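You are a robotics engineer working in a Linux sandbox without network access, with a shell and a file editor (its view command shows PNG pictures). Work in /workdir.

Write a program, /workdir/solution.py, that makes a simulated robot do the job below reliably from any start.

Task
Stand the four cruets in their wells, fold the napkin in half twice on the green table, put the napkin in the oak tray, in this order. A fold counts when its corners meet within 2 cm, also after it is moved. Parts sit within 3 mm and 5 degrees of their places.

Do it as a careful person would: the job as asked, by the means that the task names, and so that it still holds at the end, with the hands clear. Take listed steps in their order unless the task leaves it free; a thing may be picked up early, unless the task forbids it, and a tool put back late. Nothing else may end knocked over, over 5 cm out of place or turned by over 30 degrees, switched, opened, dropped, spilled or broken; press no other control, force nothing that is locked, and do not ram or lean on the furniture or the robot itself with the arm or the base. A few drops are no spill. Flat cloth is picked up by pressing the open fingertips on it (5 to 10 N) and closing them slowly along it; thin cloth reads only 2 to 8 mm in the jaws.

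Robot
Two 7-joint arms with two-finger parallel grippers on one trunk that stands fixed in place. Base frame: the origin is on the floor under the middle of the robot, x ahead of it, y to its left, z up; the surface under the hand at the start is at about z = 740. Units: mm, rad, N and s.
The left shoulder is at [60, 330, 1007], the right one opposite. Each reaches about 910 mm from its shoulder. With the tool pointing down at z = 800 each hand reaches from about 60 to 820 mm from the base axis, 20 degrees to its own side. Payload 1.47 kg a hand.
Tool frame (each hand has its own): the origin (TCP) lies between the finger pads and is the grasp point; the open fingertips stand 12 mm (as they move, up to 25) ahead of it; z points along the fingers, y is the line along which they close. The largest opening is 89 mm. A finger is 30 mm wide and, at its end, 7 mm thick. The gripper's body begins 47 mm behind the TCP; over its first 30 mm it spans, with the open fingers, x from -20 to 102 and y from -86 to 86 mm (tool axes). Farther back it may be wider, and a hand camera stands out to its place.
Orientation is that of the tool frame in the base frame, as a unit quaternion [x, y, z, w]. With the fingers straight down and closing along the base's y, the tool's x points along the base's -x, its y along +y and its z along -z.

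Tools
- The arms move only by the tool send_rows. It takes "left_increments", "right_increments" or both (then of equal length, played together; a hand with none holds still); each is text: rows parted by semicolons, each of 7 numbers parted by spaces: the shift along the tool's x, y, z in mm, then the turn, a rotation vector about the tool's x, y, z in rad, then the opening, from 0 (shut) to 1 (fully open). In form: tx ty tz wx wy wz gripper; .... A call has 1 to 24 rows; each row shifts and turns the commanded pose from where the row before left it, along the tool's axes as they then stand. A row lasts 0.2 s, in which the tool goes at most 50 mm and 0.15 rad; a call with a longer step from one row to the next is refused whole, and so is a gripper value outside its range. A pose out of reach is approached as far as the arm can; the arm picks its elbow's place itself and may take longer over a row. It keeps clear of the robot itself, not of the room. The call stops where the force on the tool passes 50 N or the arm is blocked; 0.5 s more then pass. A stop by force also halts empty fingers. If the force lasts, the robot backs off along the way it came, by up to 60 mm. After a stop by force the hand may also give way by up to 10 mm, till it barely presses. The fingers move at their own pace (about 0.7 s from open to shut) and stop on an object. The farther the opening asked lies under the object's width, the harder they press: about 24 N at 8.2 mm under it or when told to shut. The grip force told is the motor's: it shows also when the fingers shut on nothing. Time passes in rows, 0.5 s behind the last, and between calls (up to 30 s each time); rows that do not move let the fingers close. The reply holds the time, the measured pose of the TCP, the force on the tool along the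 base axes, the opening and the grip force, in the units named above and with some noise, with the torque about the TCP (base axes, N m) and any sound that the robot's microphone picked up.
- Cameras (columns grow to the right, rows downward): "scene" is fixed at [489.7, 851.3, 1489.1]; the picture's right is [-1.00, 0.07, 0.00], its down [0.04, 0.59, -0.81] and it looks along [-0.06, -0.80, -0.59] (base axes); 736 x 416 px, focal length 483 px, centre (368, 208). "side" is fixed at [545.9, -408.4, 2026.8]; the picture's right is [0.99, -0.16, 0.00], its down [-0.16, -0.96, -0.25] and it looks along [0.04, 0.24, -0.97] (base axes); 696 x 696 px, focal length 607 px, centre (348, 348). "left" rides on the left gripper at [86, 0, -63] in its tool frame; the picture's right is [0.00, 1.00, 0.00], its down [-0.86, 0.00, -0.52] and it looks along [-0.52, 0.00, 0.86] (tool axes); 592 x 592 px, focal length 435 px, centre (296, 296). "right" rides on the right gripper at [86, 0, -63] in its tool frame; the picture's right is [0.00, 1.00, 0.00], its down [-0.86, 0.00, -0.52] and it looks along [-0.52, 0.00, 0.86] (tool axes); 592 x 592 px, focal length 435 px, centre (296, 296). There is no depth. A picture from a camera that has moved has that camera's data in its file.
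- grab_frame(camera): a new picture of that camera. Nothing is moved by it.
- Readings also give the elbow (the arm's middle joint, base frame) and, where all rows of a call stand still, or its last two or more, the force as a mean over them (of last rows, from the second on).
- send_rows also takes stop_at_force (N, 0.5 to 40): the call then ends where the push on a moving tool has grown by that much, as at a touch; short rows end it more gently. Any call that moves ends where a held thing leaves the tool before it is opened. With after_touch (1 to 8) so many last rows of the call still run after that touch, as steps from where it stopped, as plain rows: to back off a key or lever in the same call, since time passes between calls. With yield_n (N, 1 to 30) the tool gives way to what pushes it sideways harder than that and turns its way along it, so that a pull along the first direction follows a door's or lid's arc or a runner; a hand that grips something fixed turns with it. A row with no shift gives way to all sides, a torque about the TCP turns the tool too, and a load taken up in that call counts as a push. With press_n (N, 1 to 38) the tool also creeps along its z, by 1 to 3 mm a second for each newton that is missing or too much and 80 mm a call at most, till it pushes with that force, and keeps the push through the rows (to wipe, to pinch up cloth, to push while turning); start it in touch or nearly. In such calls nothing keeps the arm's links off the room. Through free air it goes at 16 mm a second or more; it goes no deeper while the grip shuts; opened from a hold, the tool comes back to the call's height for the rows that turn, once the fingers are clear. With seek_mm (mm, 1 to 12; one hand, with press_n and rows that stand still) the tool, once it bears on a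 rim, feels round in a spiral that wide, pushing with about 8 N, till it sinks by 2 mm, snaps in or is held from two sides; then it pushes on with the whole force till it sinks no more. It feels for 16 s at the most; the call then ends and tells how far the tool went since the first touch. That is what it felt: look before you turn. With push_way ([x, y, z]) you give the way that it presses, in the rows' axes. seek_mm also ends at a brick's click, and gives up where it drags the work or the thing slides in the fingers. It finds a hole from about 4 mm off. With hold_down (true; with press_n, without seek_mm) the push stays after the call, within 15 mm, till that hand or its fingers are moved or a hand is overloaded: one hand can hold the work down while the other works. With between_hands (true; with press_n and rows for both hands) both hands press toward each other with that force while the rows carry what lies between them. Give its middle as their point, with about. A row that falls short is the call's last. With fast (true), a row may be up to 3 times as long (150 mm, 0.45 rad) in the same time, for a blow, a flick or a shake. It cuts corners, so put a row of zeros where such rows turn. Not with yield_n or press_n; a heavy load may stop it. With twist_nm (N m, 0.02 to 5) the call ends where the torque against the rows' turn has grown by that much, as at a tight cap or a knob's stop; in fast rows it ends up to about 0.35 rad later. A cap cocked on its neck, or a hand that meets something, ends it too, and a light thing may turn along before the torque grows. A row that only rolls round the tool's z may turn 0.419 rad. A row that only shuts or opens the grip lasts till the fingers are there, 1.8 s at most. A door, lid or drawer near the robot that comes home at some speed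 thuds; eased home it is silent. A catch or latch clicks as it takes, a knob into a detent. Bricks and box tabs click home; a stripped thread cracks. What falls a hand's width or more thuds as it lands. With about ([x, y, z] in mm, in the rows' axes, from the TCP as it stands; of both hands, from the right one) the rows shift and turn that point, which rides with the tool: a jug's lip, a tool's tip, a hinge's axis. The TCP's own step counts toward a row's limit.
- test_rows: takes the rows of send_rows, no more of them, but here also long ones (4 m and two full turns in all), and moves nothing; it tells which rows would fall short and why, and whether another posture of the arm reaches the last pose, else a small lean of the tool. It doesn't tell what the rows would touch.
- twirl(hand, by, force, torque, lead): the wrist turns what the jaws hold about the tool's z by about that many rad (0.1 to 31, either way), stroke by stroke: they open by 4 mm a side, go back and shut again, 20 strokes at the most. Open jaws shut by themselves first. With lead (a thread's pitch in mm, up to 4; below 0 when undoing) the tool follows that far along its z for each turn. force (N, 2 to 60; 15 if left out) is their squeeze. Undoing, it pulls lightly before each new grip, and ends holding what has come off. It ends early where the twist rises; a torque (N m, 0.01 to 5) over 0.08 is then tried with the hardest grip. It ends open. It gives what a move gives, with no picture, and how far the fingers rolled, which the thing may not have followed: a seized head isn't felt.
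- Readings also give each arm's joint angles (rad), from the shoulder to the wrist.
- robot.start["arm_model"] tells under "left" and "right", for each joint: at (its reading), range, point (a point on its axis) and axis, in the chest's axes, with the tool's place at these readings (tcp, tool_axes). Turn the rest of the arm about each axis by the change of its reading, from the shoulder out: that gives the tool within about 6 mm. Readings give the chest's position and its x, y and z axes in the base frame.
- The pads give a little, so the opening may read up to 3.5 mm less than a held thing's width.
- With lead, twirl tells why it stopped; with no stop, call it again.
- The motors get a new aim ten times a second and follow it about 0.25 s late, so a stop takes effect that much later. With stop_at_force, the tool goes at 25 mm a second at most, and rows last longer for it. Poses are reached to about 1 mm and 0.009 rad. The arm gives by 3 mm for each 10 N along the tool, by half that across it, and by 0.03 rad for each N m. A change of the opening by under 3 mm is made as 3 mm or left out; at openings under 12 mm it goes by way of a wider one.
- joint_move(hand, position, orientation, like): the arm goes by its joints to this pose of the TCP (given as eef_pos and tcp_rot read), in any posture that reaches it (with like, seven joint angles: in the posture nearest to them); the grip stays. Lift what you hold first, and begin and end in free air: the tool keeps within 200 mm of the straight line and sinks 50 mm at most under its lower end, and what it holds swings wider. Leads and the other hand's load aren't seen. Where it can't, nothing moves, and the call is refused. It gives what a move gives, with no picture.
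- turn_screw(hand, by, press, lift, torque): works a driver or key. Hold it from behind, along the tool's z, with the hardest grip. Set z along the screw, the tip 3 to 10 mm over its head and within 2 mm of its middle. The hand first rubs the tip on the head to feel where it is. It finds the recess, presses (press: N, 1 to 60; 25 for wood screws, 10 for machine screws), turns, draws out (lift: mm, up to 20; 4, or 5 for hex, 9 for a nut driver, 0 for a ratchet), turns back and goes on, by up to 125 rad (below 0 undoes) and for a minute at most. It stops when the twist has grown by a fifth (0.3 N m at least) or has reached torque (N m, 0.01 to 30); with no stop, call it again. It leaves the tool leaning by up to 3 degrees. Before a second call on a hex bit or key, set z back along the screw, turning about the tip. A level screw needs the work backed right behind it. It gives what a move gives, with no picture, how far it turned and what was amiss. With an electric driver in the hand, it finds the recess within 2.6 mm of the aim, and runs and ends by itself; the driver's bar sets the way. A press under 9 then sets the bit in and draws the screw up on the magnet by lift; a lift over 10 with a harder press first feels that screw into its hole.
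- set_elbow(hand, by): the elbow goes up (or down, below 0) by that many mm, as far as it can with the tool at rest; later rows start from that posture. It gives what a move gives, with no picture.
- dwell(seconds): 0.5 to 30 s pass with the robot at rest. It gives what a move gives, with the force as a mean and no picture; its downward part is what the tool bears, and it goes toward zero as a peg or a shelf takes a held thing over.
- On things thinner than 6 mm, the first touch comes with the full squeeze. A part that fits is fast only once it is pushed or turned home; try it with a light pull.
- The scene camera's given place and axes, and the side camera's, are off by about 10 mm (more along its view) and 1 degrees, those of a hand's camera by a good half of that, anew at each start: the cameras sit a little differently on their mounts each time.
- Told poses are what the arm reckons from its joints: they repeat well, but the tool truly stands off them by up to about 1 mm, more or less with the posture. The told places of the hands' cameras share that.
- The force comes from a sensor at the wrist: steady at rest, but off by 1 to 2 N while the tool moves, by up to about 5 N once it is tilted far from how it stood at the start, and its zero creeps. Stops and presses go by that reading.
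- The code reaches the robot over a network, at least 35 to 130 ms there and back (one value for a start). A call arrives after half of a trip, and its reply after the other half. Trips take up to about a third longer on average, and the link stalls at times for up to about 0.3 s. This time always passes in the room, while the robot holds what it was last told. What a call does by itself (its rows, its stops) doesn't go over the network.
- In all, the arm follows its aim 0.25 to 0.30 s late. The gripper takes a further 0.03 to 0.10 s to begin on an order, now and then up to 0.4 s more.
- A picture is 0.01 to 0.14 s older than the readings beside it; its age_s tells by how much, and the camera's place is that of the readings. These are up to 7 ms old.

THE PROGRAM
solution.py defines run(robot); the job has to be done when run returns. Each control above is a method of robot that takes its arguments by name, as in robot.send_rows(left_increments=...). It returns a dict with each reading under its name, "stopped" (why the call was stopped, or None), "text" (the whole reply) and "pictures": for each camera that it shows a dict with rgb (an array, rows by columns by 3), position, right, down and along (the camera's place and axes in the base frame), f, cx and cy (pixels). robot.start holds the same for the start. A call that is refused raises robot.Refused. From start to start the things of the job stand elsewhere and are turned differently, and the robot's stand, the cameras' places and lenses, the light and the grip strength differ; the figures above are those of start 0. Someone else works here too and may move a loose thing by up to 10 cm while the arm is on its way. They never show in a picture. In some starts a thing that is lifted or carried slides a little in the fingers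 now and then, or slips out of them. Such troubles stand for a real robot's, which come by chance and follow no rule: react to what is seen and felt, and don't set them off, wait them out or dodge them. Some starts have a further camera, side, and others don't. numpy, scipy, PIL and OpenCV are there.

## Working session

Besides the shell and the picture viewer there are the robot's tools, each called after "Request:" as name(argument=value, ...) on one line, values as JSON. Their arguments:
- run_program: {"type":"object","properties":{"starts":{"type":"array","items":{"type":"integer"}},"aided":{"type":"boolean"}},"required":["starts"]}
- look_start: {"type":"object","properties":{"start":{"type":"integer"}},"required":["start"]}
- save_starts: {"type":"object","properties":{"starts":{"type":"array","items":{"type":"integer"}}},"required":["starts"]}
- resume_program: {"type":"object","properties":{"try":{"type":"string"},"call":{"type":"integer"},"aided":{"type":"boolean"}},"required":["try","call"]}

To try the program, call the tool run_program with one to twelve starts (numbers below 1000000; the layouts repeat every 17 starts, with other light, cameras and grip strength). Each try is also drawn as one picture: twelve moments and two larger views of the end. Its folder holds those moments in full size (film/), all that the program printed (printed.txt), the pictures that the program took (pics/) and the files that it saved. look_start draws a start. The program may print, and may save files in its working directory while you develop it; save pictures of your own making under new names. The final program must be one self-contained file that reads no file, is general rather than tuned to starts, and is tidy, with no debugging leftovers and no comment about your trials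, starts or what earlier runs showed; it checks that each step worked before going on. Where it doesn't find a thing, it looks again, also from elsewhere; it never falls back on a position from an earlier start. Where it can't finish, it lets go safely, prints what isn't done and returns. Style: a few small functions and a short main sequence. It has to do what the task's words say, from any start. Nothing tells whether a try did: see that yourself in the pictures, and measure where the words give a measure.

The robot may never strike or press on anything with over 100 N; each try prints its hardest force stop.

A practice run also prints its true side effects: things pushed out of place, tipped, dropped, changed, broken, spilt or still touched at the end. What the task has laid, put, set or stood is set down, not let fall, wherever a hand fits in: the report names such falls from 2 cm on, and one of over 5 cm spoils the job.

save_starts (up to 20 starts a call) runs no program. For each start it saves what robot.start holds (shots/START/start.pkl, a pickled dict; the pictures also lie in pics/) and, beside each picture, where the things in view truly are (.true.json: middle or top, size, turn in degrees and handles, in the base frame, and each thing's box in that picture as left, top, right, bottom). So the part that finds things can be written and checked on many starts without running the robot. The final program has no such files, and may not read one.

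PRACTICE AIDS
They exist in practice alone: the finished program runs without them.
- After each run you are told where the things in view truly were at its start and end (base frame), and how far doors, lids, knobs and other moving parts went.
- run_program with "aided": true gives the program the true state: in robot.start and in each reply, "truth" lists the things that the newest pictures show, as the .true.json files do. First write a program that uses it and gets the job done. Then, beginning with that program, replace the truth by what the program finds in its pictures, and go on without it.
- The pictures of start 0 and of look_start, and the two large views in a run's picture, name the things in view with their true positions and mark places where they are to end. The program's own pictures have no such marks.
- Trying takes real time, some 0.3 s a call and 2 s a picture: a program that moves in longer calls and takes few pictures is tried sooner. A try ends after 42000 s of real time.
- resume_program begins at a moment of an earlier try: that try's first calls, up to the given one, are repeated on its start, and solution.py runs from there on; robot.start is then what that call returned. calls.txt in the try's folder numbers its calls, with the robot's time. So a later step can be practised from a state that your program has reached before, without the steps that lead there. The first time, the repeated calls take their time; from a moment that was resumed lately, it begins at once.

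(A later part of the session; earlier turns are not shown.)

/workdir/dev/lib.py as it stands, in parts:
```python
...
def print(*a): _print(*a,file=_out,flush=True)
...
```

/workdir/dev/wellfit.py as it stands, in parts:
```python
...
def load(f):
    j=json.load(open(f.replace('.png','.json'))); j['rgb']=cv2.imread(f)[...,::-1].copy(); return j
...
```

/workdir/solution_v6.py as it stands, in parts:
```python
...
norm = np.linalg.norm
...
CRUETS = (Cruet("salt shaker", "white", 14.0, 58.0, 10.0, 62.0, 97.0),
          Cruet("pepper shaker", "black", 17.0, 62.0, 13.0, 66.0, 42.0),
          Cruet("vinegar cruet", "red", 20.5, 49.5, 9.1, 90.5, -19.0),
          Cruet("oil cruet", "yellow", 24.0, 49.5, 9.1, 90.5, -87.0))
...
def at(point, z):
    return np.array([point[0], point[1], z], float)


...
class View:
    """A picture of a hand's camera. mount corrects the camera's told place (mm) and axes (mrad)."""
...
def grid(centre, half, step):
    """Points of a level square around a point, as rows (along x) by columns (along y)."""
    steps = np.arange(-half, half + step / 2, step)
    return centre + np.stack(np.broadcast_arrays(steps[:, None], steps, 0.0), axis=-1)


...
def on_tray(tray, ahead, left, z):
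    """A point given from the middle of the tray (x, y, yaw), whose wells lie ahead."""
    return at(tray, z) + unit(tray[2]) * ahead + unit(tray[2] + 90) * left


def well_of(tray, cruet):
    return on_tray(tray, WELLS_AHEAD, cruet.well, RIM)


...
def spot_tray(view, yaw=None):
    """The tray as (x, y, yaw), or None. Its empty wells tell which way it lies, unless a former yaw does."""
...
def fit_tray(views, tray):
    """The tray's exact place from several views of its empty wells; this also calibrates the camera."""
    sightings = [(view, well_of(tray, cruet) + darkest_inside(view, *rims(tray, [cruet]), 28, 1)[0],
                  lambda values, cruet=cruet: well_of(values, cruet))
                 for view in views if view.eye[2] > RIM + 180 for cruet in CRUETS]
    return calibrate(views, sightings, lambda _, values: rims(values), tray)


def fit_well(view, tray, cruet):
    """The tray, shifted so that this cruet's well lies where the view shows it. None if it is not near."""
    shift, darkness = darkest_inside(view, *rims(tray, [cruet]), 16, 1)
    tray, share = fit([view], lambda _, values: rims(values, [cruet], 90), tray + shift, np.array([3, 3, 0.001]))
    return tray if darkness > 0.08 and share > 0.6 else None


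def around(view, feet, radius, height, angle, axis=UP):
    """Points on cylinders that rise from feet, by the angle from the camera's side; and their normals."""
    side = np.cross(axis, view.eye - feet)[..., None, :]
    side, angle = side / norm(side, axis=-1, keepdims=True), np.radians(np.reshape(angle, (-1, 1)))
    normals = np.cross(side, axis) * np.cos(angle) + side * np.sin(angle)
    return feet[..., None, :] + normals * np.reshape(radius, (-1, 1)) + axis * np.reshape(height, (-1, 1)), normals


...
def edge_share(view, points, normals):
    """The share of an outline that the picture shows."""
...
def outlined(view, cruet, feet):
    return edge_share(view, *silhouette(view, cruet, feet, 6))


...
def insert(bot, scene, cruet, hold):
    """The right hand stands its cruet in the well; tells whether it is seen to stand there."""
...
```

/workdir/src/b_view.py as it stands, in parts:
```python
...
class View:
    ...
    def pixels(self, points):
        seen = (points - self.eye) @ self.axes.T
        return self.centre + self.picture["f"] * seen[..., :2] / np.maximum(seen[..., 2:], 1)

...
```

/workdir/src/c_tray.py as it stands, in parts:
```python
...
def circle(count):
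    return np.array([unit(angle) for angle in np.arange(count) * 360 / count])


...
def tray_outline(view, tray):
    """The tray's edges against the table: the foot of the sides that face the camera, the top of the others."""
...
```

Request:
run_program(starts=[3645,3646,3647,3648,3649,3650,3651,3652,3653,3654,3655,3656], aided=false)

```text
start 3645: the program ran to its end; ended at 380 s after 255 calls; force stops 0; side effects: none; picture: runs/079_start3645/film.png
truly, at the start (base frame, mm): salt shaker middle [503.0, 254.0, 771.0], turned 40.0 degrees; pepper shaker middle [486.0, 147.0, 773.0], turned 158.0 degrees; vinegar cruet middle [672.0, 227.0, 785.0], turned -104.0 degrees; oil cruet middle [411.0, 114.0, 785.0], turned 61.0 degrees; napkin middle [595.0, -68.0, 741.0], its own corners [[786.0, -210.0, 741.0], [736.0, 123.0, 741.0], [404.0, 72.0, 741.0], [450.0, -255.0, 741.0]], 100% lying open; green table top [745.0, -133.0, 740.0], turned 90.0 degrees; oak tray top [524.0, -430.0, 748.0], turned 90.0 degrees; oak tray middle [560.0, -430.0, 752.0], turned -90.0 degrees
truly, at the end (base frame, mm): salt shaker middle [680.0, -334.0, 779.0], turned 36.0 degrees; pepper shaker middle [680.0, -389.0, 781.0], turned -160.0 degrees; vinegar cruet middle [680.0, -449.0, 793.0], turned -104.0 degrees; oil cruet middle [680.0, -517.0, 793.0], turned 57.0 degrees; napkin middle [523.0, -429.0, 750.0], its own corners [[447.0, -346.0, 750.0], [445.0, -345.0, 751.0], [444.0, -345.0, 752.0], [447.0, -348.0, 749.0]], 25% lying open; green table top [745.0, -133.0, 740.0], turned 90.0 degrees; oak tray top [524.0, -430.0, 748.0], turned 90.0 degrees; oak tray middle [560.0, -430.0, 752.0], turned -90.0 degrees; tray leaflet middle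 [917.0, -282.0, 873.0], turned -94.0 degrees
The cruets stand in their wells and the folded napkin lies in the tray.

start 3646: the program ran to its end; ended at 424 s after 303 calls; force stops 0; side effects: none; picture: runs/079_start3646/film.png
truly, at the start (base frame, mm): salt shaker middle [315.0, 330.0, 771.0], turned -113.0 degrees; pepper shaker middle [484.0, 406.0, 773.0], turned 5.0 degrees; vinegar cruet middle [437.0, 273.0, 785.0], turned 61.0 degrees; oil cruet middle [549.0, 379.0, 785.0], turned -164.0 degrees; napkin middle [428.0, 4.0, 741.0], its own corners [[613.0, -146.0, 741.0], [577.0, 188.0, 741.0], [243.0, 152.0, 741.0], [275.0, -177.0, 741.0]], 100% lying open; green table top [595.0, -33.0, 740.0], turned 90.0 degrees; oak tray top [374.0, -330.0, 748.0], turned 90.0 degrees; oak tray middle [410.0, -330.0, 752.0], turned -90.0 degrees; tray leaflet middle [802.0, -276.0, 873.0], turned -79.0 degrees
truly, at the end (base frame, mm): salt shaker middle [533.0, -233.0, 779.0], turned -105.0 degrees; pepper shaker middle [533.0, -288.0, 781.0], turned 4.0 degrees; vinegar cruet middle [533.0, -349.0, 793.0], turned 47.0 degrees; oil cruet middle [531.0, -417.0, 793.0], turned 178.0 degrees; napkin middle [377.0, -328.0, 750.0], its own corners [[301.0, -245.0, 749.0], [297.0, -245.0, 750.0], [296.0, -245.0, 751.0], [299.0, -249.0, 749.0]], 27% lying open; green table top [595.0, -33.0, 740.0], turned 90.0 degrees; oak tray top [376.0, -330.0, 748.0], turned 90.0 degrees; oak tray middle [412.0, -330.0, 752.0], turned -90.0 degrees; tray leaflet middle [802.0, -276.0, 873.0], turned -79.0 degrees
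The cruets stand in their wells and the folded napkin lies in the tray.

start 3647: the program ran to its end; ended at 479 s after 336 calls; force stops 0; side effects: none; picture: runs/079_start3647/film.png
truly, at the start (base frame, mm): salt shaker middle [593.0, 268.0, 771.0], turned 112.0 degrees; pepper shaker middle [343.0, 316.0, 773.0], turned -168.0 degrees; vinegar cruet middle [490.0, 387.0, 785.0], turned 1.0 degrees; oil cruet middle [766.0, 340.0, 785.0], turned -51.0 degrees; napkin middle [447.0, 63.0, 741.0], its own corners [[642.0, -74.0, 741.0], [583.0, 257.0, 741.0], [253.0, 198.0, 741.0], [307.0, -129.0, 741.0]], 100% lying open; green table top [645.0, -33.0, 740.0], turned 90.0 degrees; oak tray top [424.0, -330.0, 748.0], turned 90.0 degrees; oak tray middle [460.0, -330.0, 752.0], turned -90.0 degrees
truly, at the end (base frame, mm): salt shaker middle [581.0, -232.0, 779.0], turned 101.0 degrees; pepper shaker middle [580.0, -286.0, 781.0], turned 151.0 degrees; vinegar cruet middle [581.0, -349.0, 793.0], turned -29.0 degrees; oil cruet middle [580.0, -416.0, 793.0], turned -78.0 degrees; napkin middle [424.0, -329.0, 750.0], its own corners [[345.0, -247.0, 749.0], [343.0, -246.0, 750.0], [343.0, -247.0, 751.0], [345.0, -252.0, 749.0]], 26% lying open; green table top [645.0, -33.0, 740.0], turned 90.0 degrees; oak tray top [424.0, -330.0, 748.0], turned 90.0 degrees; oak tray middle [460.0, -330.0, 752.0], turned -90.0 degrees; tray leaflet middle [850.0, -193.0, 873.0], turned -98.0 degrees
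The cruets stand in their wells and the folded napkin lies in the tray.

start 3648: the program ran to its end; ended at 387 s after 257 calls; force stops 0; side effects: none; picture: runs/079_start3648/film.png
truly, at the start (base frame, mm): salt shaker middle [468.0, 98.0, 772.0], turned -145.0 degrees; pepper shaker middle [372.0, 79.0, 774.0], turned -16.0 degrees; vinegar cruet middle [440.0, 207.0, 785.0], turned 92.0 degrees; oil cruet middle [516.0, 232.0, 785.0], turned -21.0 degrees; napkin middle [410.0, -77.0, 742.0], its own corners [[610.0, -204.0, 741.0], [540.0, 114.0, 741.0], [213.0, 50.0, 741.0], [278.0, -273.0, 741.0]], 98% lying open; green table top [595.0, -183.0, 740.0], turned 90.0 degrees; oak tray top [374.0, -480.0, 748.0], turned 90.0 degrees; oak tray middle [410.0, -480.0, 752.0], turned -90.0 degrees
truly, at the end (base frame, mm): salt shaker middle [530.0, -384.0, 779.0], turned -112.0 degrees; pepper shaker middle [530.0, -439.0, 781.0], turned -18.0 degrees; vinegar cruet middle [530.0, -501.0, 793.0], turned 7.0 degrees; oil cruet middle [530.0, -568.0, 793.0], turned -42.0 degrees; napkin middle [373.0, -479.0, 750.0], its own corners [[295.0, -397.0, 750.0], [293.0, -396.0, 751.0], [292.0, -397.0, 752.0], [297.0, -400.0, 749.0]], 26% lying open; green table top [595.0, -183.0, 740.0], turned 90.0 degrees; oak tray top [374.0, -480.0, 748.0], turned 90.0 degrees; oak tray middle [410.0, -480.0, 752.0], turned -90.0 degrees; tray leaflet middle [811.0, -372.0, 873.0], turned -99.0 degrees
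The cruets stand in their wells and the folded napkin lies in the tray.

start 3649: the program ran to its end; ended at 404 s after 273 calls; force stops 0; side effects: none; picture: runs/079_start3649/film.png
truly, at the start (base frame, mm): salt shaker middle [424.0, 228.0, 771.0], turned 151.0 degrees; pepper shaker middle [724.0, 218.0, 773.0], turned 13.0 degrees; vinegar cruet middle [520.0, 232.0, 785.0], turned 95.0 degrees; oil cruet middle [714.0, 292.0, 785.0], turned -131.0 degrees; napkin middle [518.0, 11.0, 741.0], its own corners [[707.0, -134.0, 741.0], [661.0, 199.0, 741.0], [329.0, 154.0, 741.0], [370.0, -175.0, 741.0]], 100% lying open; green table top [695.0, -33.0, 740.0], turned 90.0 degrees; oak tray top [474.0, -330.0, 748.0], turned 90.0 degrees; oak tray middle [510.0, -330.0, 752.0], turned -90.0 degrees
truly, at the end (base frame, mm): salt shaker middle [630.0, -234.0, 779.0], turned -149.0 degrees; pepper shaker middle [631.0, -288.0, 781.0], turned 3.0 degrees; vinegar cruet middle [631.0, -348.0, 793.0], turned 83.0 degrees; oil cruet middle [630.0, -416.0, 793.0], turned -151.0 degrees; napkin middle [474.0, -329.0, 750.0], its own corners [[397.0, -246.0, 749.0], [396.0, -245.0, 750.0], [395.0, -245.0, 751.0], [396.0, -249.0, 749.0]], 26% lying open; green table top [695.0, -33.0, 740.0], turned 90.0 degrees; oak tray top [474.0, -330.0, 748.0], turned 90.0 degrees; oak tray middle [510.0, -330.0, 752.0], turned -90.0 degrees; tray leaflet middle [928.0, -227.0, 873.0], turned -94.0 degrees
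The cruets stand in their wells and the folded napkin lies in the tray.

start 3650: the program ran to its end; ended at 427 s after 284 calls; force stops 0; side effects: none; picture: runs/079_start3650/film.png
truly, at the start (base frame, mm): salt shaker middle [403.0, 198.0, 771.0], turned -10.0 degrees; pepper shaker middle [772.0, 210.0, 773.0], turned -160.0 degrees; vinegar cruet middle [435.0, 279.0, 785.0], turned -93.0 degrees; oil cruet middle [553.0, 280.0, 785.0], turned 90.0 degrees; napkin middle [595.0, -18.0, 741.0], its own corners [[786.0, -160.0, 741.0], [736.0, 172.0, 741.0], [404.0, 122.0, 741.0], [450.0, -206.0, 741.0]], 100% lying open; green table top [745.0, -83.0, 740.0], turned 90.0 degrees; oak tray top [524.0, -380.0, 748.0], turned 90.0 degrees; oak tray middle [560.0, -380.0, 752.0], turned -90.0 degrees
truly, at the end (base frame, mm): salt shaker middle [681.0, -283.0, 779.0], turned -15.0 degrees; pepper shaker middle [680.0, -338.0, 781.0], turned -175.0 degrees; vinegar cruet middle [680.0, -399.0, 793.0], turned -106.0 degrees; oil cruet middle [680.0, -467.0, 793.0], turned 77.0 degrees; napkin middle [523.0, -378.0, 750.0], its own corners [[447.0, -294.0, 749.0], [447.0, -294.0, 750.0], [446.0, -293.0, 751.0], [446.0, -298.0, 749.0]], 26% lying open; green table top [745.0, -83.0, 740.0], turned 90.0 degrees; oak tray top [524.0, -380.0, 748.0], turned 90.0 degrees; oak tray middle [560.0, -380.0, 752.0], turned -90.0 degrees; tray leaflet middle [934.0, -325.0, 873.0], turned -95.0 degrees
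The cruets stand in their wells and the folded napkin lies in the tray.

start 3651: the program ran to its end; ended at 442 s after 306 calls; force stops 0; side effects: none; picture: runs/079_start3651/film.png
truly, at the start (base frame, mm): salt shaker middle [390.0, 163.0, 771.0], turned -85.0 degrees; pepper shaker middle [387.0, 339.0, 773.0], turned -53.0 degrees; vinegar cruet middle [343.0, 250.0, 785.0], turned -61.0 degrees; oil cruet middle [699.0, 331.0, 785.0], turned 25.0 degrees; napkin middle [417.0, -29.0, 741.0], its own corners [[605.0, -175.0, 741.0], [562.0, 158.0, 741.0], [229.0, 115.0, 741.0], [268.0, -213.0, 741.0]], 100% lying open; green table top [595.0, -83.0, 740.0], turned 90.0 degrees; oak tray top [374.0, -380.0, 748.0], turned 90.0 degrees; oak tray middle [410.0, -380.0, 752.0], turned -90.0 degrees; tray leaflet middle [771.0, -316.0, 873.0], turned -97.0 degrees
truly, at the end (base frame, mm): salt shaker middle [532.0, -282.0, 779.0], turned -81.0 degrees; pepper shaker middle [531.0, -337.0, 781.0], turned -107.0 degrees; vinegar cruet middle [532.0, -400.0, 793.0], turned -65.0 degrees; oil cruet middle [530.0, -465.0, 793.0], turned 10.0 degrees; napkin middle [378.0, -377.0, 750.0], its own corners [[306.0, -291.0, 749.0], [303.0, -290.0, 750.0], [301.0, -290.0, 751.0], [305.0, -293.0, 749.0]], 26% lying open; green table top [595.0, -83.0, 740.0], turned 90.0 degrees; oak tray top [375.0, -380.0, 748.0], turned 90.0 degrees; oak tray middle [411.0, -380.0, 752.0], turned -90.0 degrees; tray leaflet middle [771.0, -316.0, 873.0], turned -97.0 degrees
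The cruets stand in their wells and the folded napkin lies in the tray.

start 3652: the program ran to its end; ended at 613 s after 451 calls; force stops 0; side effects: none; picture: runs/079_start3652/film.png
truly, at the start (base frame, mm): salt shaker middle [550.0, 281.0, 771.0], turned -129.0 degrees; pepper shaker middle [653.0, 342.0, 773.0], turned 91.0 degrees; vinegar cruet middle [408.0, 330.0, 785.0], turned 124.0 degrees; oil cruet middle [737.0, 279.0, 785.0], turned -90.0 degrees; napkin middle [521.0, 6.0, 741.0], its own corners [[701.0, -150.0, 741.0], [675.0, 186.0, 741.0], [341.0, 160.0, 741.0], [363.0, -170.0, 741.0]], 100% lying open; green table top [695.0, -33.0, 740.0], turned 90.0 degrees; oak tray top [474.0, -330.0, 748.0], turned 90.0 degrees; oak tray middle [510.0, -330.0, 752.0], turned -90.0 degrees
truly, at the end (base frame, mm): salt shaker middle [626.0, -228.0, 779.0], turned -158.0 degrees; pepper shaker middle [627.0, -284.0, 781.0], turned 66.0 degrees; vinegar cruet middle [627.0, -344.0, 793.0], turned 111.0 degrees; oil cruet middle [626.0, -413.0, 793.0], turned -108.0 degrees; napkin middle [475.0, -327.0, 750.0], its own corners [[402.0, -242.0, 749.0], [399.0, -240.0, 750.0], [399.0, -241.0, 751.0], [401.0, -245.0, 749.0]], 26% lying open; green table top [695.0, -33.0, 740.0], turned 90.0 degrees; oak tray top [470.0, -327.0, 748.0], turned 90.0 degrees; oak tray middle [506.0, -327.0, 752.0], turned -90.0 degrees; tray leaflet middle [841.0, -302.0, 873.0], turned -93.0 degrees
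The cruets stand in their wells and the folded napkin lies in the tray.

start 3653: the program ran to its end; ended at 416 s after 280 calls; force stops 0; side effects: none; picture: runs/079_start3653/film.png
truly, at the start (base frame, mm): salt shaker middle [736.0, 235.0, 771.0], turned -85.0 degrees; pepper shaker middle [496.0, 252.0, 773.0], turned -148.0 degrees; vinegar cruet middle [276.0, 271.0, 785.0], turned 28.0 degrees; oil cruet middle [433.0, 206.0, 785.0], turned -1.0 degrees; napkin middle [419.0, -33.0, 741.0], its own corners [[617.0, -167.0, 741.0], [552.0, 163.0, 741.0], [223.0, 98.0, 741.0], [283.0, -227.0, 741.0]], 100% lying open; green table top [595.0, -83.0, 740.0], turned 90.0 degrees; oak tray top [374.0, -380.0, 748.0], turned 90.0 degrees; oak tray middle [410.0, -380.0, 752.0], turned -90.0 degrees; tray leaflet middle [796.0, -339.0, 873.0], turned -75.0 degrees
truly, at the end (base frame, mm): salt shaker middle [530.0, -282.0, 779.0], turned -101.0 degrees; pepper shaker middle [531.0, -338.0, 781.0], turned -152.0 degrees; vinegar cruet middle [530.0, -398.0, 793.0], turned 33.0 degrees; oil cruet middle [531.0, -467.0, 793.0], turned 4.0 degrees; napkin middle [376.0, -379.0, 750.0], its own corners [[301.0, -293.0, 749.0], [300.0, -293.0, 750.0], [299.0, -293.0, 751.0], [300.0, -297.0, 749.0]], 26% lying open; green table top [595.0, -83.0, 740.0], turned 90.0 degrees; oak tray top [374.0, -380.0, 748.0], turned 90.0 degrees; oak tray middle [410.0, -380.0, 752.0], turned -90.0 degrees; tray leaflet middle [796.0, -339.0, 873.0], turned -75.0 degrees
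The cruets stand in their wells and the folded napkin lies in the tray.

start 3654: the program ran to its end; ended at 505 s after 334 calls; force stops 0; side effects: none; picture: runs/079_start3654/film.png
truly, at the start (base frame, mm): salt shaker middle [389.0, 217.0, 771.0], turned 177.0 degrees; pepper shaker middle [458.0, 300.0, 773.0], turned -67.0 degrees; vinegar cruet middle [601.0, 382.0, 785.0], turned -100.0 degrees; oil cruet middle [683.0, 264.0, 785.0], turned 56.0 degrees; napkin middle [578.0, 68.0, 742.0], its own corners [[768.0, -73.0, 741.0], [723.0, 249.0, 741.0], [390.0, 204.0, 740.0], [432.0, -116.0, 741.0]], 98% lying open; green table top [745.0, -33.0, 740.0], turned 90.0 degrees; oak tray top [524.0, -330.0, 748.0], turned 90.0 degrees
truly, at the end (base frame, mm): salt shaker middle [679.0, -233.0, 779.0], turned 178.0 degrees; pepper shaker middle [680.0, -287.0, 781.0], turned -82.0 degrees; vinegar cruet middle [680.0, -349.0, 793.0], turned -118.0 degrees; oil cruet middle [680.0, -417.0, 793.0], turned 40.0 degrees; napkin middle [526.0, -331.0, 751.0], its own corners [[454.0, -243.0, 750.0], [452.0, -242.0, 751.0], [451.0, -242.0, 752.0], [455.0, -248.0, 749.0]], 26% lying open; green table top [745.0, -33.0, 740.0], turned 90.0 degrees; oak tray top [524.0, -330.0, 748.0], turned 90.0 degrees; oak tray middle [560.0, -330.0, 752.0], turned -90.0 degrees; tray leaflet middle [978.0, -222.0, 873.0], turned -94.0 degrees
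The cruets stand in their wells and the folded napkin lies in the tray.

start 3655: the program ran to its end; ended at 447 s after 313 calls; force stops 0; side effects: none; picture: runs/079_start3655/film.png
truly, at the start (base frame, mm): salt shaker middle [670.0, 241.0, 771.0], turned 95.0 degrees; pepper shaker middle [401.0, 217.0, 773.0], turned 11.0 degrees; vinegar cruet middle [487.0, 240.0, 785.0], turned -128.0 degrees; oil cruet middle [587.0, 194.0, 785.0], turned 138.0 degrees; napkin middle [531.0, -85.0, 741.0], its own corners [[723.0, -226.0, 741.0], [671.0, 106.0, 741.0], [339.0, 54.0, 741.0], [387.0, -273.0, 741.0]], 100% lying open; green table top [695.0, -133.0, 740.0], turned 90.0 degrees; oak tray top [474.0, -430.0, 748.0], turned 90.0 degrees; oak tray middle [510.0, -430.0, 752.0], turned -90.0 degrees
truly, at the end (base frame, mm): salt shaker middle [631.0, -333.0, 779.0], turned 73.0 degrees; pepper shaker middle [631.0, -388.0, 781.0], turned 55.0 degrees; vinegar cruet middle [630.0, -449.0, 793.0], turned -158.0 degrees; oil cruet middle [631.0, -517.0, 793.0], turned 125.0 degrees; napkin middle [473.0, -428.0, 750.0], its own corners [[397.0, -346.0, 749.0], [394.0, -345.0, 750.0], [393.0, -345.0, 751.0], [396.0, -348.0, 749.0]], 26% lying open; green table top [695.0, -133.0, 740.0], turned 90.0 degrees; oak tray top [474.0, -430.0, 748.0], turned 90.0 degrees; oak tray middle [510.0, -430.0, 752.0], turned -90.0 degrees; tray leaflet middle [906.0, -317.0, 873.0], turned -104.0 degrees
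The cruets stand in their wells and the folded napkin lies in the tray.

start 3656: the program ran to its end; ended at 406 s after 277 calls; force stops 0; side effects: none; picture: runs/079_start3656/film.png
truly, at the start (base frame, mm): salt shaker middle [371.0, 152.0, 771.0], turned -142.0 degrees; pepper shaker middle [664.0, 115.0, 773.0], turned 132.0 degrees; vinegar cruet middle [674.0, 187.0, 785.0], turned 78.0 degrees; oil cruet middle [439.0, 161.0, 785.0], turned 8.0 degrees; napkin middle [467.0, -134.0, 741.0], its own corners [[650.0, -287.0, 741.0], [619.0, 48.0, 741.0], [284.0, 17.0, 741.0], [312.0, -313.0, 741.0]], 100% lying open; green table top [645.0, -183.0, 740.0], turned 90.0 degrees; oak tray top [424.0, -480.0, 748.0], turned 90.0 degrees; oak tray middle [460.0, -480.0, 752.0], turned -90.0 degrees; tray leaflet middle [832.0, -409.0, 873.0], turned -76.0 degrees
truly, at the end (base frame, mm): salt shaker middle [581.0, -383.0, 779.0], turned 121.0 degrees; pepper shaker middle [581.0, -437.0, 781.0], turned 102.0 degrees; vinegar cruet middle [581.0, -499.0, 793.0], turned 34.0 degrees; oil cruet middle [582.0, -566.0, 793.0], turned 7.0 degrees; napkin middle [425.0, -475.0, 750.0], its own corners [[349.0, -392.0, 750.0], [347.0, -391.0, 751.0], [346.0, -391.0, 752.0], [349.0, -394.0, 749.0]], 26% lying open; green table top [645.0, -183.0, 740.0], turned 90.0 degrees; oak tray top [424.0, -480.0, 748.0], turned 90.0 degrees; oak tray middle [460.0, -480.0, 752.0], turned -90.0 degrees; tray leaflet middle [832.0, -409.0, 873.0], turned -76.0 degrees
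The cruets stand in their wells and the folded napkin lies in the tray.
```

View /workdir/runs/079_start3652/film.png

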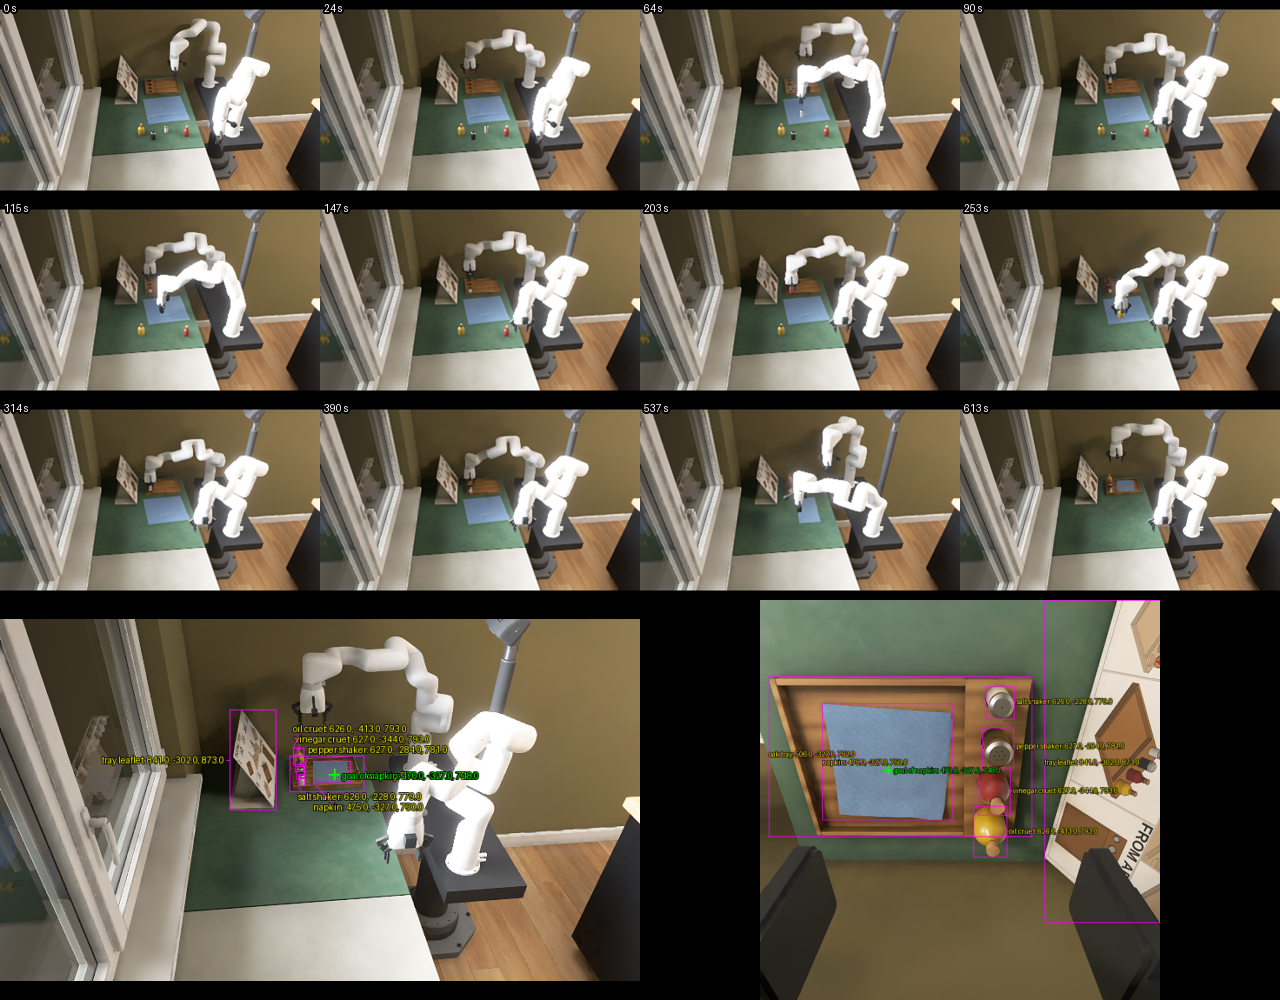

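```bash
cd /workdir && ls runs/079_start3652 && head -5 runs/079_start3652/calls.txt | cut -c1-200 && echo ... && for d in runs/*_start36{33,34,35,36,37,38,39,40,41,42,43,44,45,46,47,48,49,50,51,52,53,54,55,56}; do [ -f $d/calls.txt ] && echo "$d calls=$(wc -l < $d/calls.txt) left_tool=$(grep -c 'left the tool' $d/calls.txt) seek=$(grep -c 'seek_mm' $d/calls.txt) thud=$(grep -ci 'thud' $d/calls.txt)"; done
```

```text
calls.txt
film
film.png
pics
printed.txt
solution.py
1 1.1 s joint_move
2 2.4 s joint_move
3 3.6 s joint_move
4 3.7 s grab_frame
5 5.2 s joint_move
...
runs/073_start3633 calls=281 left_tool=0 seek=0 thud=0
runs/073_start3634 calls=268 left_tool=0 seek=0 thud=0
runs/073_start3635 calls=296 left_tool=0 seek=0 thud=0
runs/073_start3636 calls=268 left_tool=0 seek=0 thud=0
runs/073_start3637 calls=396 left_tool=0 seek=0 thud=0
runs/074_start3637 calls=299 left_tool=0 seek=0 thud=0
runs/075_start3637 calls=123 left_tool=0 seek=0 thud=0
runs/076_start3637 calls=87 left_tool=0 seek=0 thud=0
runs/077_start3637 calls=87 left_tool=0 seek=0 thud=0
runs/078_start3637 calls=88 left_tool=0 seek=0 thud=0
runs/073_start3638 calls=288 left_tool=0 seek=0 thud=0
runs/073_start3639 calls=266 left_tool=0 seek=0 thud=0
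runs/073_start3640 calls=330 left_tool=0 seek=0 thud=0
runs/073_start3641 calls=377 left_tool=0 seek=0 thud=0
runs/073_start3642 calls=280 left_tool=0 seek=0 thud=0
runs/073_start3643 calls=261 left_tool=0 seek=0 thud=0
runs/073_start3644 calls=353 left_tool=0 seek=0 thud=0
runs/079_start3645 calls=255 left_tool=0 seek=0 thud=0
runs/079_start3646 calls=303 left_tool=0 seek=0 thud=0
runs/079_start3647 calls=336 left_tool=0 seek=0 thud=0
runs/079_start3648 calls=257 left_tool=0 seek=0 thud=0
runs/079_start3649 calls=273 left_tool=0 seek=0 thud=0
runs/079_start3650 calls=284 left_tool=0 seek=0 thud=0
runs/079_start3651 calls=306 left_tool=0 seek=0 thud=0
runs/079_start3652 calls=451 left_tool=0 seek=0 thud=0
runs/079_start3653 calls=280 left_tool=0 seek=0 thud=0
runs/079_start3654 calls=334 left_tool=0 seek=0 thud=0
runs/079_start3655 calls=313 left_tool=0 seek=0 thud=0
runs/079_start3656 calls=277 left_tool=0 seek=0 thud=0
```

```bash
cd /workdir/runs/079_start3652 && awk '$2>245 && $2<470 {printf "%s:%s:%s ", $1,$2,substr($4,1,4)}' calls.txt | fold -w 200; echo; ls pics | grep -v json | tr '\n' ' ' | fold -w 200
```

```text
193:245.7:join 194:247.3:join 195:248.5:send 196:248.5:grab 197:249.4:send 198:252.6:send 199:252.7:grab 200:253.6:send 201:255.7:send 202:255.8:grab 203:256.7:send 204:256.8:grab 205:257.6:send 206:2
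59.6:send 207:259.7:grab 208:260.9:send 209:262.1:join 210:264.9:send 211:264.9:grab 212:266.2:send 213:267.1:send 214:270.3:send 215:271.3:send 216:272.7:send 217:273.5:send 218:273.6:grab 219:274.6:
send 220:276.0:join 221:276.1:grab 222:278.1:send 223:278.1:grab 224:279.8:send 225:279.8:grab 226:281.0:send 227:281.1:grab 228:286.2:join 229:286.2:grab 230:291.1:join 231:291.2:grab 232:297.6:join 
233:298.8:send 234:298.8:grab 235:299.7:send 236:302.9:send 237:303.0:grab 238:303.9:send 239:305.3:send 240:305.4:grab 241:306.4:send 242:306.4:grab 243:307.7:send 244:309.5:send 245:309.6:grab 246:3
10.6:join 247:312.2:send 248:312.3:grab 249:313.6:send 250:314.6:send 251:317.9:send 252:318.9:send 253:320.5:send 254:321.3:send 255:321.4:grab 256:322.9:join 257:323.0:grab 258:324.7:join 259:324.8:
grab 260:332.0:join 261:333.1:send 262:333.2:grab 263:334.3:send 264:335.3:join 265:336.3:send 266:336.4:grab 267:337.5:send 268:338.5:join 269:339.5:send 270:339.6:grab 271:340.9:send 272:342.0:join 
273:343.0:send 274:343.1:grab 275:344.0:send 276:347.2:send 277:347.3:grab 278:348.2:send 279:350.1:send 280:352.0:send 281:354.2:send 282:355.6:join 283:355.7:grab 284:358.1:join 285:358.1:grab 286:3
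66.2:join 287:368.0:send 288:368.1:grab 289:369.9:send 290:371.1:join 291:372.5:send 292:372.6:grab 293:373.6:send 294:374.9:join 295:375.0:grab 296:376.8:join 297:376.8:grab 298:385.0:join 299:386.2:
send 300:386.3:grab 301:387.2:send 302:390.4:send 303:390.5:grab 304:391.4:send 305:393.3:send 306:393.4:grab 307:394.5:send 308:394.5:grab 309:396.1:send 310:397.1:send 311:398.3:send 312:399.3:join 
313:401.1:send 314:401.2:grab 315:402.3:send 316:405.5:send 317:405.6:grab 318:406.5:send 319:407.9:send 320:408.0:grab 321:408.8:send 322:408.9:grab 323:411.3:send 324:412.5:send 325:413.9:send 326:4
14.9:send 327:416.3:join 328:416.4:grab 329:417.8:join 330:418.8:send 331:418.9:grab 332:420.1:send 333:421.4:join 334:421.5:grab 335:423.2:join 336:423.3:grab 337:431.5:join 338:432.7:send 339:432.8:
grab 340:433.8:send 341:435.2:join 342:435.3:grab 343:437.0:join 344:437.1:grab 345:445.7:join 346:446.7:send 347:446.8:grab 348:447.9:send 349:449.1:join 350:450.1:send 351:450.2:grab 352:451.3:send 
353:452.5:join 354:453.5:send 355:453.6:grab 356:454.5:send 357:457.7:send 358:457.8:grab 359:458.6:send 360:460.6:send 361:460.7:grab 362:461.7:send 363:461.8:grab 364:463.1:send 365:465.7:send 366:4
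65.7:grab 367:466.7:join 368:469.1:send 369:469.2:grab 
000_left.png 000_right.png 000_scene.png 000_side.png 004_right.png 009_right.png 012_right.png 014_right.png 016_right.png 019_right.png 021_right.png 031_left.png 035_left.png 039_left.png 043_left.
png 046_left.png 048_left.png 052_left.png 064_right.png 068_right.png 071_right.png 073_right.png 077_right.png 083_right.png 091_right.png 096_left.png 100_left.png 103_left.png 105_left.png 109_lef
t.png 120_right.png 123_right.png 126_right.png 129_right.png 132_right.png 138_right.png 147_right.png 151_left.png 155_left.png 158_left.png 160_left.png 164_left.png 174_right.png 178_right.png 181
_right.png 183_right.png 186_right.png 192_right.png 200_right.png 205_left.png 209_left.png 212_left.png 214_left.png 217_left.png 227_right.png 231_right.png 234_right.png 236_right.png 239_right.pn
g 243_right.png 251_right.png 254_right.png 256_right.png 258_right.png 261_right.png 263_right.png 265_right.png 269_right.png 272_right.png 275_right.png 277_right.png 280_right.png 283_right.png 29
1_right.png 293_right.png 295_right.png 299_right.png 303_right.png 307_right.png 311_right.png 314_right.png 321_right.png 323_right.png 326_right.png 331_right.png 334_right.png 336_right.png 339_ri
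ght.png 343_right.png 346_right.png 348_right.png 354_right.png 357_right.png 360_right.png 362_right.png 369_right.png 372_right.png 375_right.png 377_right.png 380_right.png 384_right.png 386_right.
png 389_right.png 393_right.png 397_right.png 401_right.png 404_right.png 406_right.png 409_right.png 412_right.png 419_right.png 422_right.png 427_right.png 447_right.png 477_right.png 481_right.png 
499_right.png 
```

```bash
cd /workdir/runs/079_start3652 && python3 - <<'E'
from PIL import Image, ImageDraw
import glob,os
fs=[f for f in sorted(glob.glob('pics/*_right.png')) if 231<=int(os.path.basename(f)[:3])<=427]
print(len(fs))
S=176;C=9
im=Image.new('RGB',(S*C,S*((len(fs)+C-1)//C)))
for i,f in enumerate(fs):
    t=Image.open(f).convert('RGB').resize((S,S),Image.LANCZOS)
    ImageDraw.Draw(t).text((3,3),os.path.basename(f)[:3],fill=(255,255,0))
    im.paste(t,(S*(i%C),S*(i//C)))
im.save('/tmp/m3652.png')
E
```

```text
58
```

View /tmp/m3652.png

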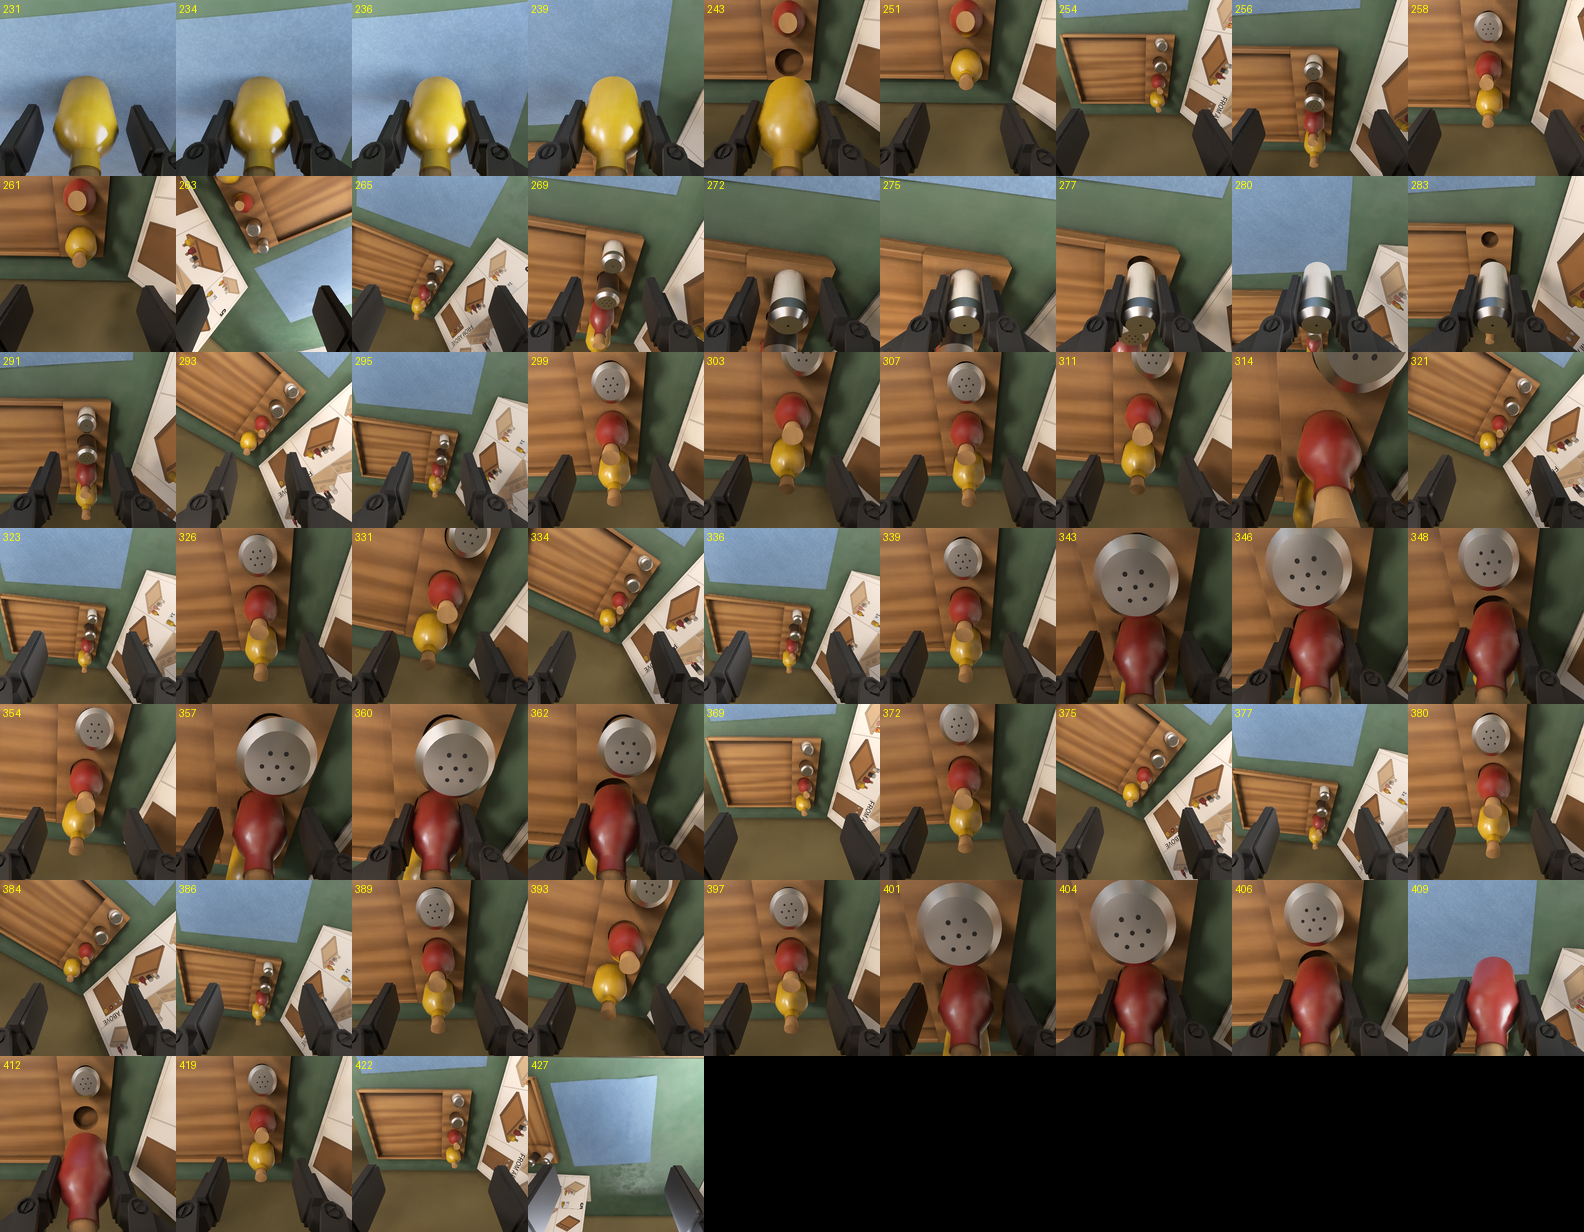

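```bash
cd /workdir && ls tools | tr '\n' ' '; echo; cat runs/079_start3652/pics/254_right.json | head -c 600; echo; cat > /tmp/chk.py <<'E'
import sys, json, glob, os, numpy as np
sys.path.insert(0,'/workdir')
from PIL import Image
import solution_v6 as S
from dataclasses import replace
np.set_printoptions(precision=1, suppress=True, linewidth=160)
d='/workdir/runs/079_start3652/pics/'
mount=np.zeros(6)
def view(n):
    j=json.load(open(f'{d}{n:03d}_right.json')); j['rgb']=np.array(Image.open(f'{d}{n:03d}_right.png').convert('RGB'))
    return S.View(j,mount)
tray=S.spot_tray(view(4)); print('coarse',tray)
tray=S.fit_tray([view(n) for n in (9,12,14,16,19,21)],tray); print('fine',tray,mount)
t243=S.fit_well(view(243),tray,S.CRUETS[3]); print('well 243',t243)
for n in (254,369,422):
    print(n,'spot',S.spot_tray(view(n),tray[2]))
def detail(v,cruet,well):
    sunk=S.RIM-S.FLOOR-2
    showing=replace(cruet,shoulder=cruet.shoulder-sunk,height=cruet.height-sunk)
    feet=S.grid(S.at(well,S.FLOOR+sunk),14,1.0).reshape(-1,3)
    score=S.outlined(v,showing,feet); foot=feet[score.argmax()]
    top=S.edge_share(v,*S.around(v,foot,showing.top,showing.height,np.arange(0,360,18)))
    return f'{cruet.name[:4]} {score.max():.2f} {top:.2f} {(foot-well)[:2]}'
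for n in (254,369,422):
    t=S.spot_tray(view(n),tray[2])
    print(n,[detail(view(n),c,S.well_of(t,c)) for c in S.CRUETS])
t=S.spot_tray(view(254),tray[2])
for n,c in ((251,3),(256,0),(258,2),(261,3),(291,0),(372,2),(419,2)):
    c=S.CRUETS[c]; print(n,'coarse',detail(view(n),c,S.well_of(t,c)),'| fine',detail(view(n),c,S.well_of(t243,c)))
E
python3 /tmp/chk.py
```

```text
build.sh c2.py ce.py cl.sh crop.py cs.py ex.sh held.py lay.py mont.py mount.py nth.sh pics.py pin.py pm.py pv.py pv2.py res.sh seq.py spots.py summ.py 
{"position": [581.3, -143.3, 1143.7], "right": [1.0, -0.0033, 0.0028], "down": [-0.0043, -0.8576, 0.5143], "along": [0.0007, -0.5143, -0.8576], "f": 435.3, "cx": 296.0, "cy": 296.0, "age_s": 0.114}
coarse [ 505.  -321.5   -0.7]
fine [ 510.9 -330.     0.1] [ 1.   7.2  2.2 -1.4 -8.1  9.3]
well 243 [ 511.  -329.9    0.1]
254 spot [ 519.7 -328.1    0.3]
369 spot [ 507.7 -328.9    0.2]
422 spot [ 507.4 -327.2    0.5]
254 ['salt 0.82 0.67 [-9.  2.]', 'pepp 0.81 0.70 [-7.  1.]', 'vine 0.83 0.84 [-9.  1.]', 'oil  0.73 0.85 [-8. -2.]']
369 ['salt 0.83 0.81 [0. 1.]', 'pepp 0.83 0.84 [1. 0.]', 'vine 0.79 0.85 [ 1. -1.]', 'oil  0.73 0.83 [-2. -1.]']
422 ['salt 0.80 0.68 [-1.  2.]', 'pepp 0.82 0.81 [1. 1.]', 'vine 0.80 0.86 [0. 2.]', 'oil  0.74 0.83 [-2. -2.]']
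251 coarse oil  0.85 0.79 [-7. -2.] | fine oil  0.86 0.83 [2. 0.]
256 coarse salt 0.89 0.81 [-9.  0.] | fine salt 0.88 0.87 [0. 2.]
258 coarse vine 0.83 0.83 [-8. -1.] | fine vine 0.78 0.88 [-1.  2.]
261 coarse oil  0.85 0.82 [-7. -3.] | fine oil  0.86 0.79 [2. 0.]
291 coarse salt 0.92 0.83 [-9.  0.] | fine salt 0.91 0.88 [0. 2.]
372 coarse vine 0.82 0.87 [-11.  -1.] | fine vine 0.83 0.80 [-2.  1.]
419 coarse vine 0.85 0.89 [-11.   3.] | fine vine 0.83 0.83 [-2.  5.]
```

```bash
cd /workdir && nproc && cat > /tmp/chk2.py <<'E'
import sys, json, glob, os, pickle, numpy as np
sys.path.insert(0,'/workdir')
from PIL import Image
import solution_v6 as S
from multiprocessing import Pool
np.set_printoptions(precision=1, suppress=True, linewidth=160)
def one(d):
    mount=np.zeros(6)
    fs=sorted(glob.glob(d+'/pics/*_right.png'))
    def view(f):
        j=json.load(open(f[:-4]+'.json')); j['rgb']=np.array(Image.open(f).convert('RGB'))
        return S.View(j,mount)
    try:
        tray=S.spot_tray(view(fs[1]))
        if tray is None: return d,None
        tray=S.fit_tray([view(f) for f in fs[2:8]],tray)
        if tray is None: return d,None
        out=[]
        for f in fs[8:]:
            j=json.load(open(f[:-4]+'.json'))
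            want=S.on_tray(tray,70,186,1143)
            if np.linalg.norm(np.array(j['position'])-want)<25:
                t=S.spot_tray(view(f),tray[2])
                out.append((f,t))
        return d,(tray,mount.copy(),out)
    except Exception as e:
        return d,None
if __name__=='__main__':
    ds=[d for d in sorted(glob.glob('/workdir/runs/0[4-7]*_start3*')) if len(glob.glob(d+'/pics/*_right.png'))>25 and int(d.split('start')[1])>=3570 and not any(k in d for k in ('074_','075_','076_','077_','078_'))]
    with Pool(4) as p: res=p.map(one,ds)
    pickle.dump(res,open('/tmp/trayfits.pkl','wb'))
    errs=[]
    for d,r in res:
        if r is None: print(d[-13:],'skip'); continue
        for f,t in r[2]:
            if t is None: print(f[-32:],'None'); continue
            e=t-r[0]; errs.append(np.linalg.norm(e[:2]))
            if errs[-1]>5: print(f[-32:],e)
    print(len(errs),np.percentile(errs,[50,90,95,99,100]))
E
OMP_NUM_THREADS=1 timeout 560 python3 /tmp/chk2.py
```

```text
2
045_start3574/pics/238_right.png [ 7.9 -0.1  0. ]
079_start3652/pics/254_right.png [8.8 1.9 0.2]
160 [0.8 1.7 2.9 6.  9. ]
```

```bash
cd /workdir && cat >> /tmp/chk.py <<'E'
import cv2
v=view(254); img=cv2.resize(v.picture['rgb'],None,fx=2,fy=2,interpolation=cv2.INTER_CUBIC)
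for tt,col in ((t,(255,0,0)),(tray,(0,255,255))):
    for p in v.pixels(S.tray_outline(v,tt)[0]): cv2.circle(img,tuple(int(x) for x in (p+0.5)*2),1,col,-1)
Image.fromarray(img[150:830,0:950]).save('/tmp/o254.png')
E
python3 /tmp/chk.py >/dev/null
```

```text
(no output)
```

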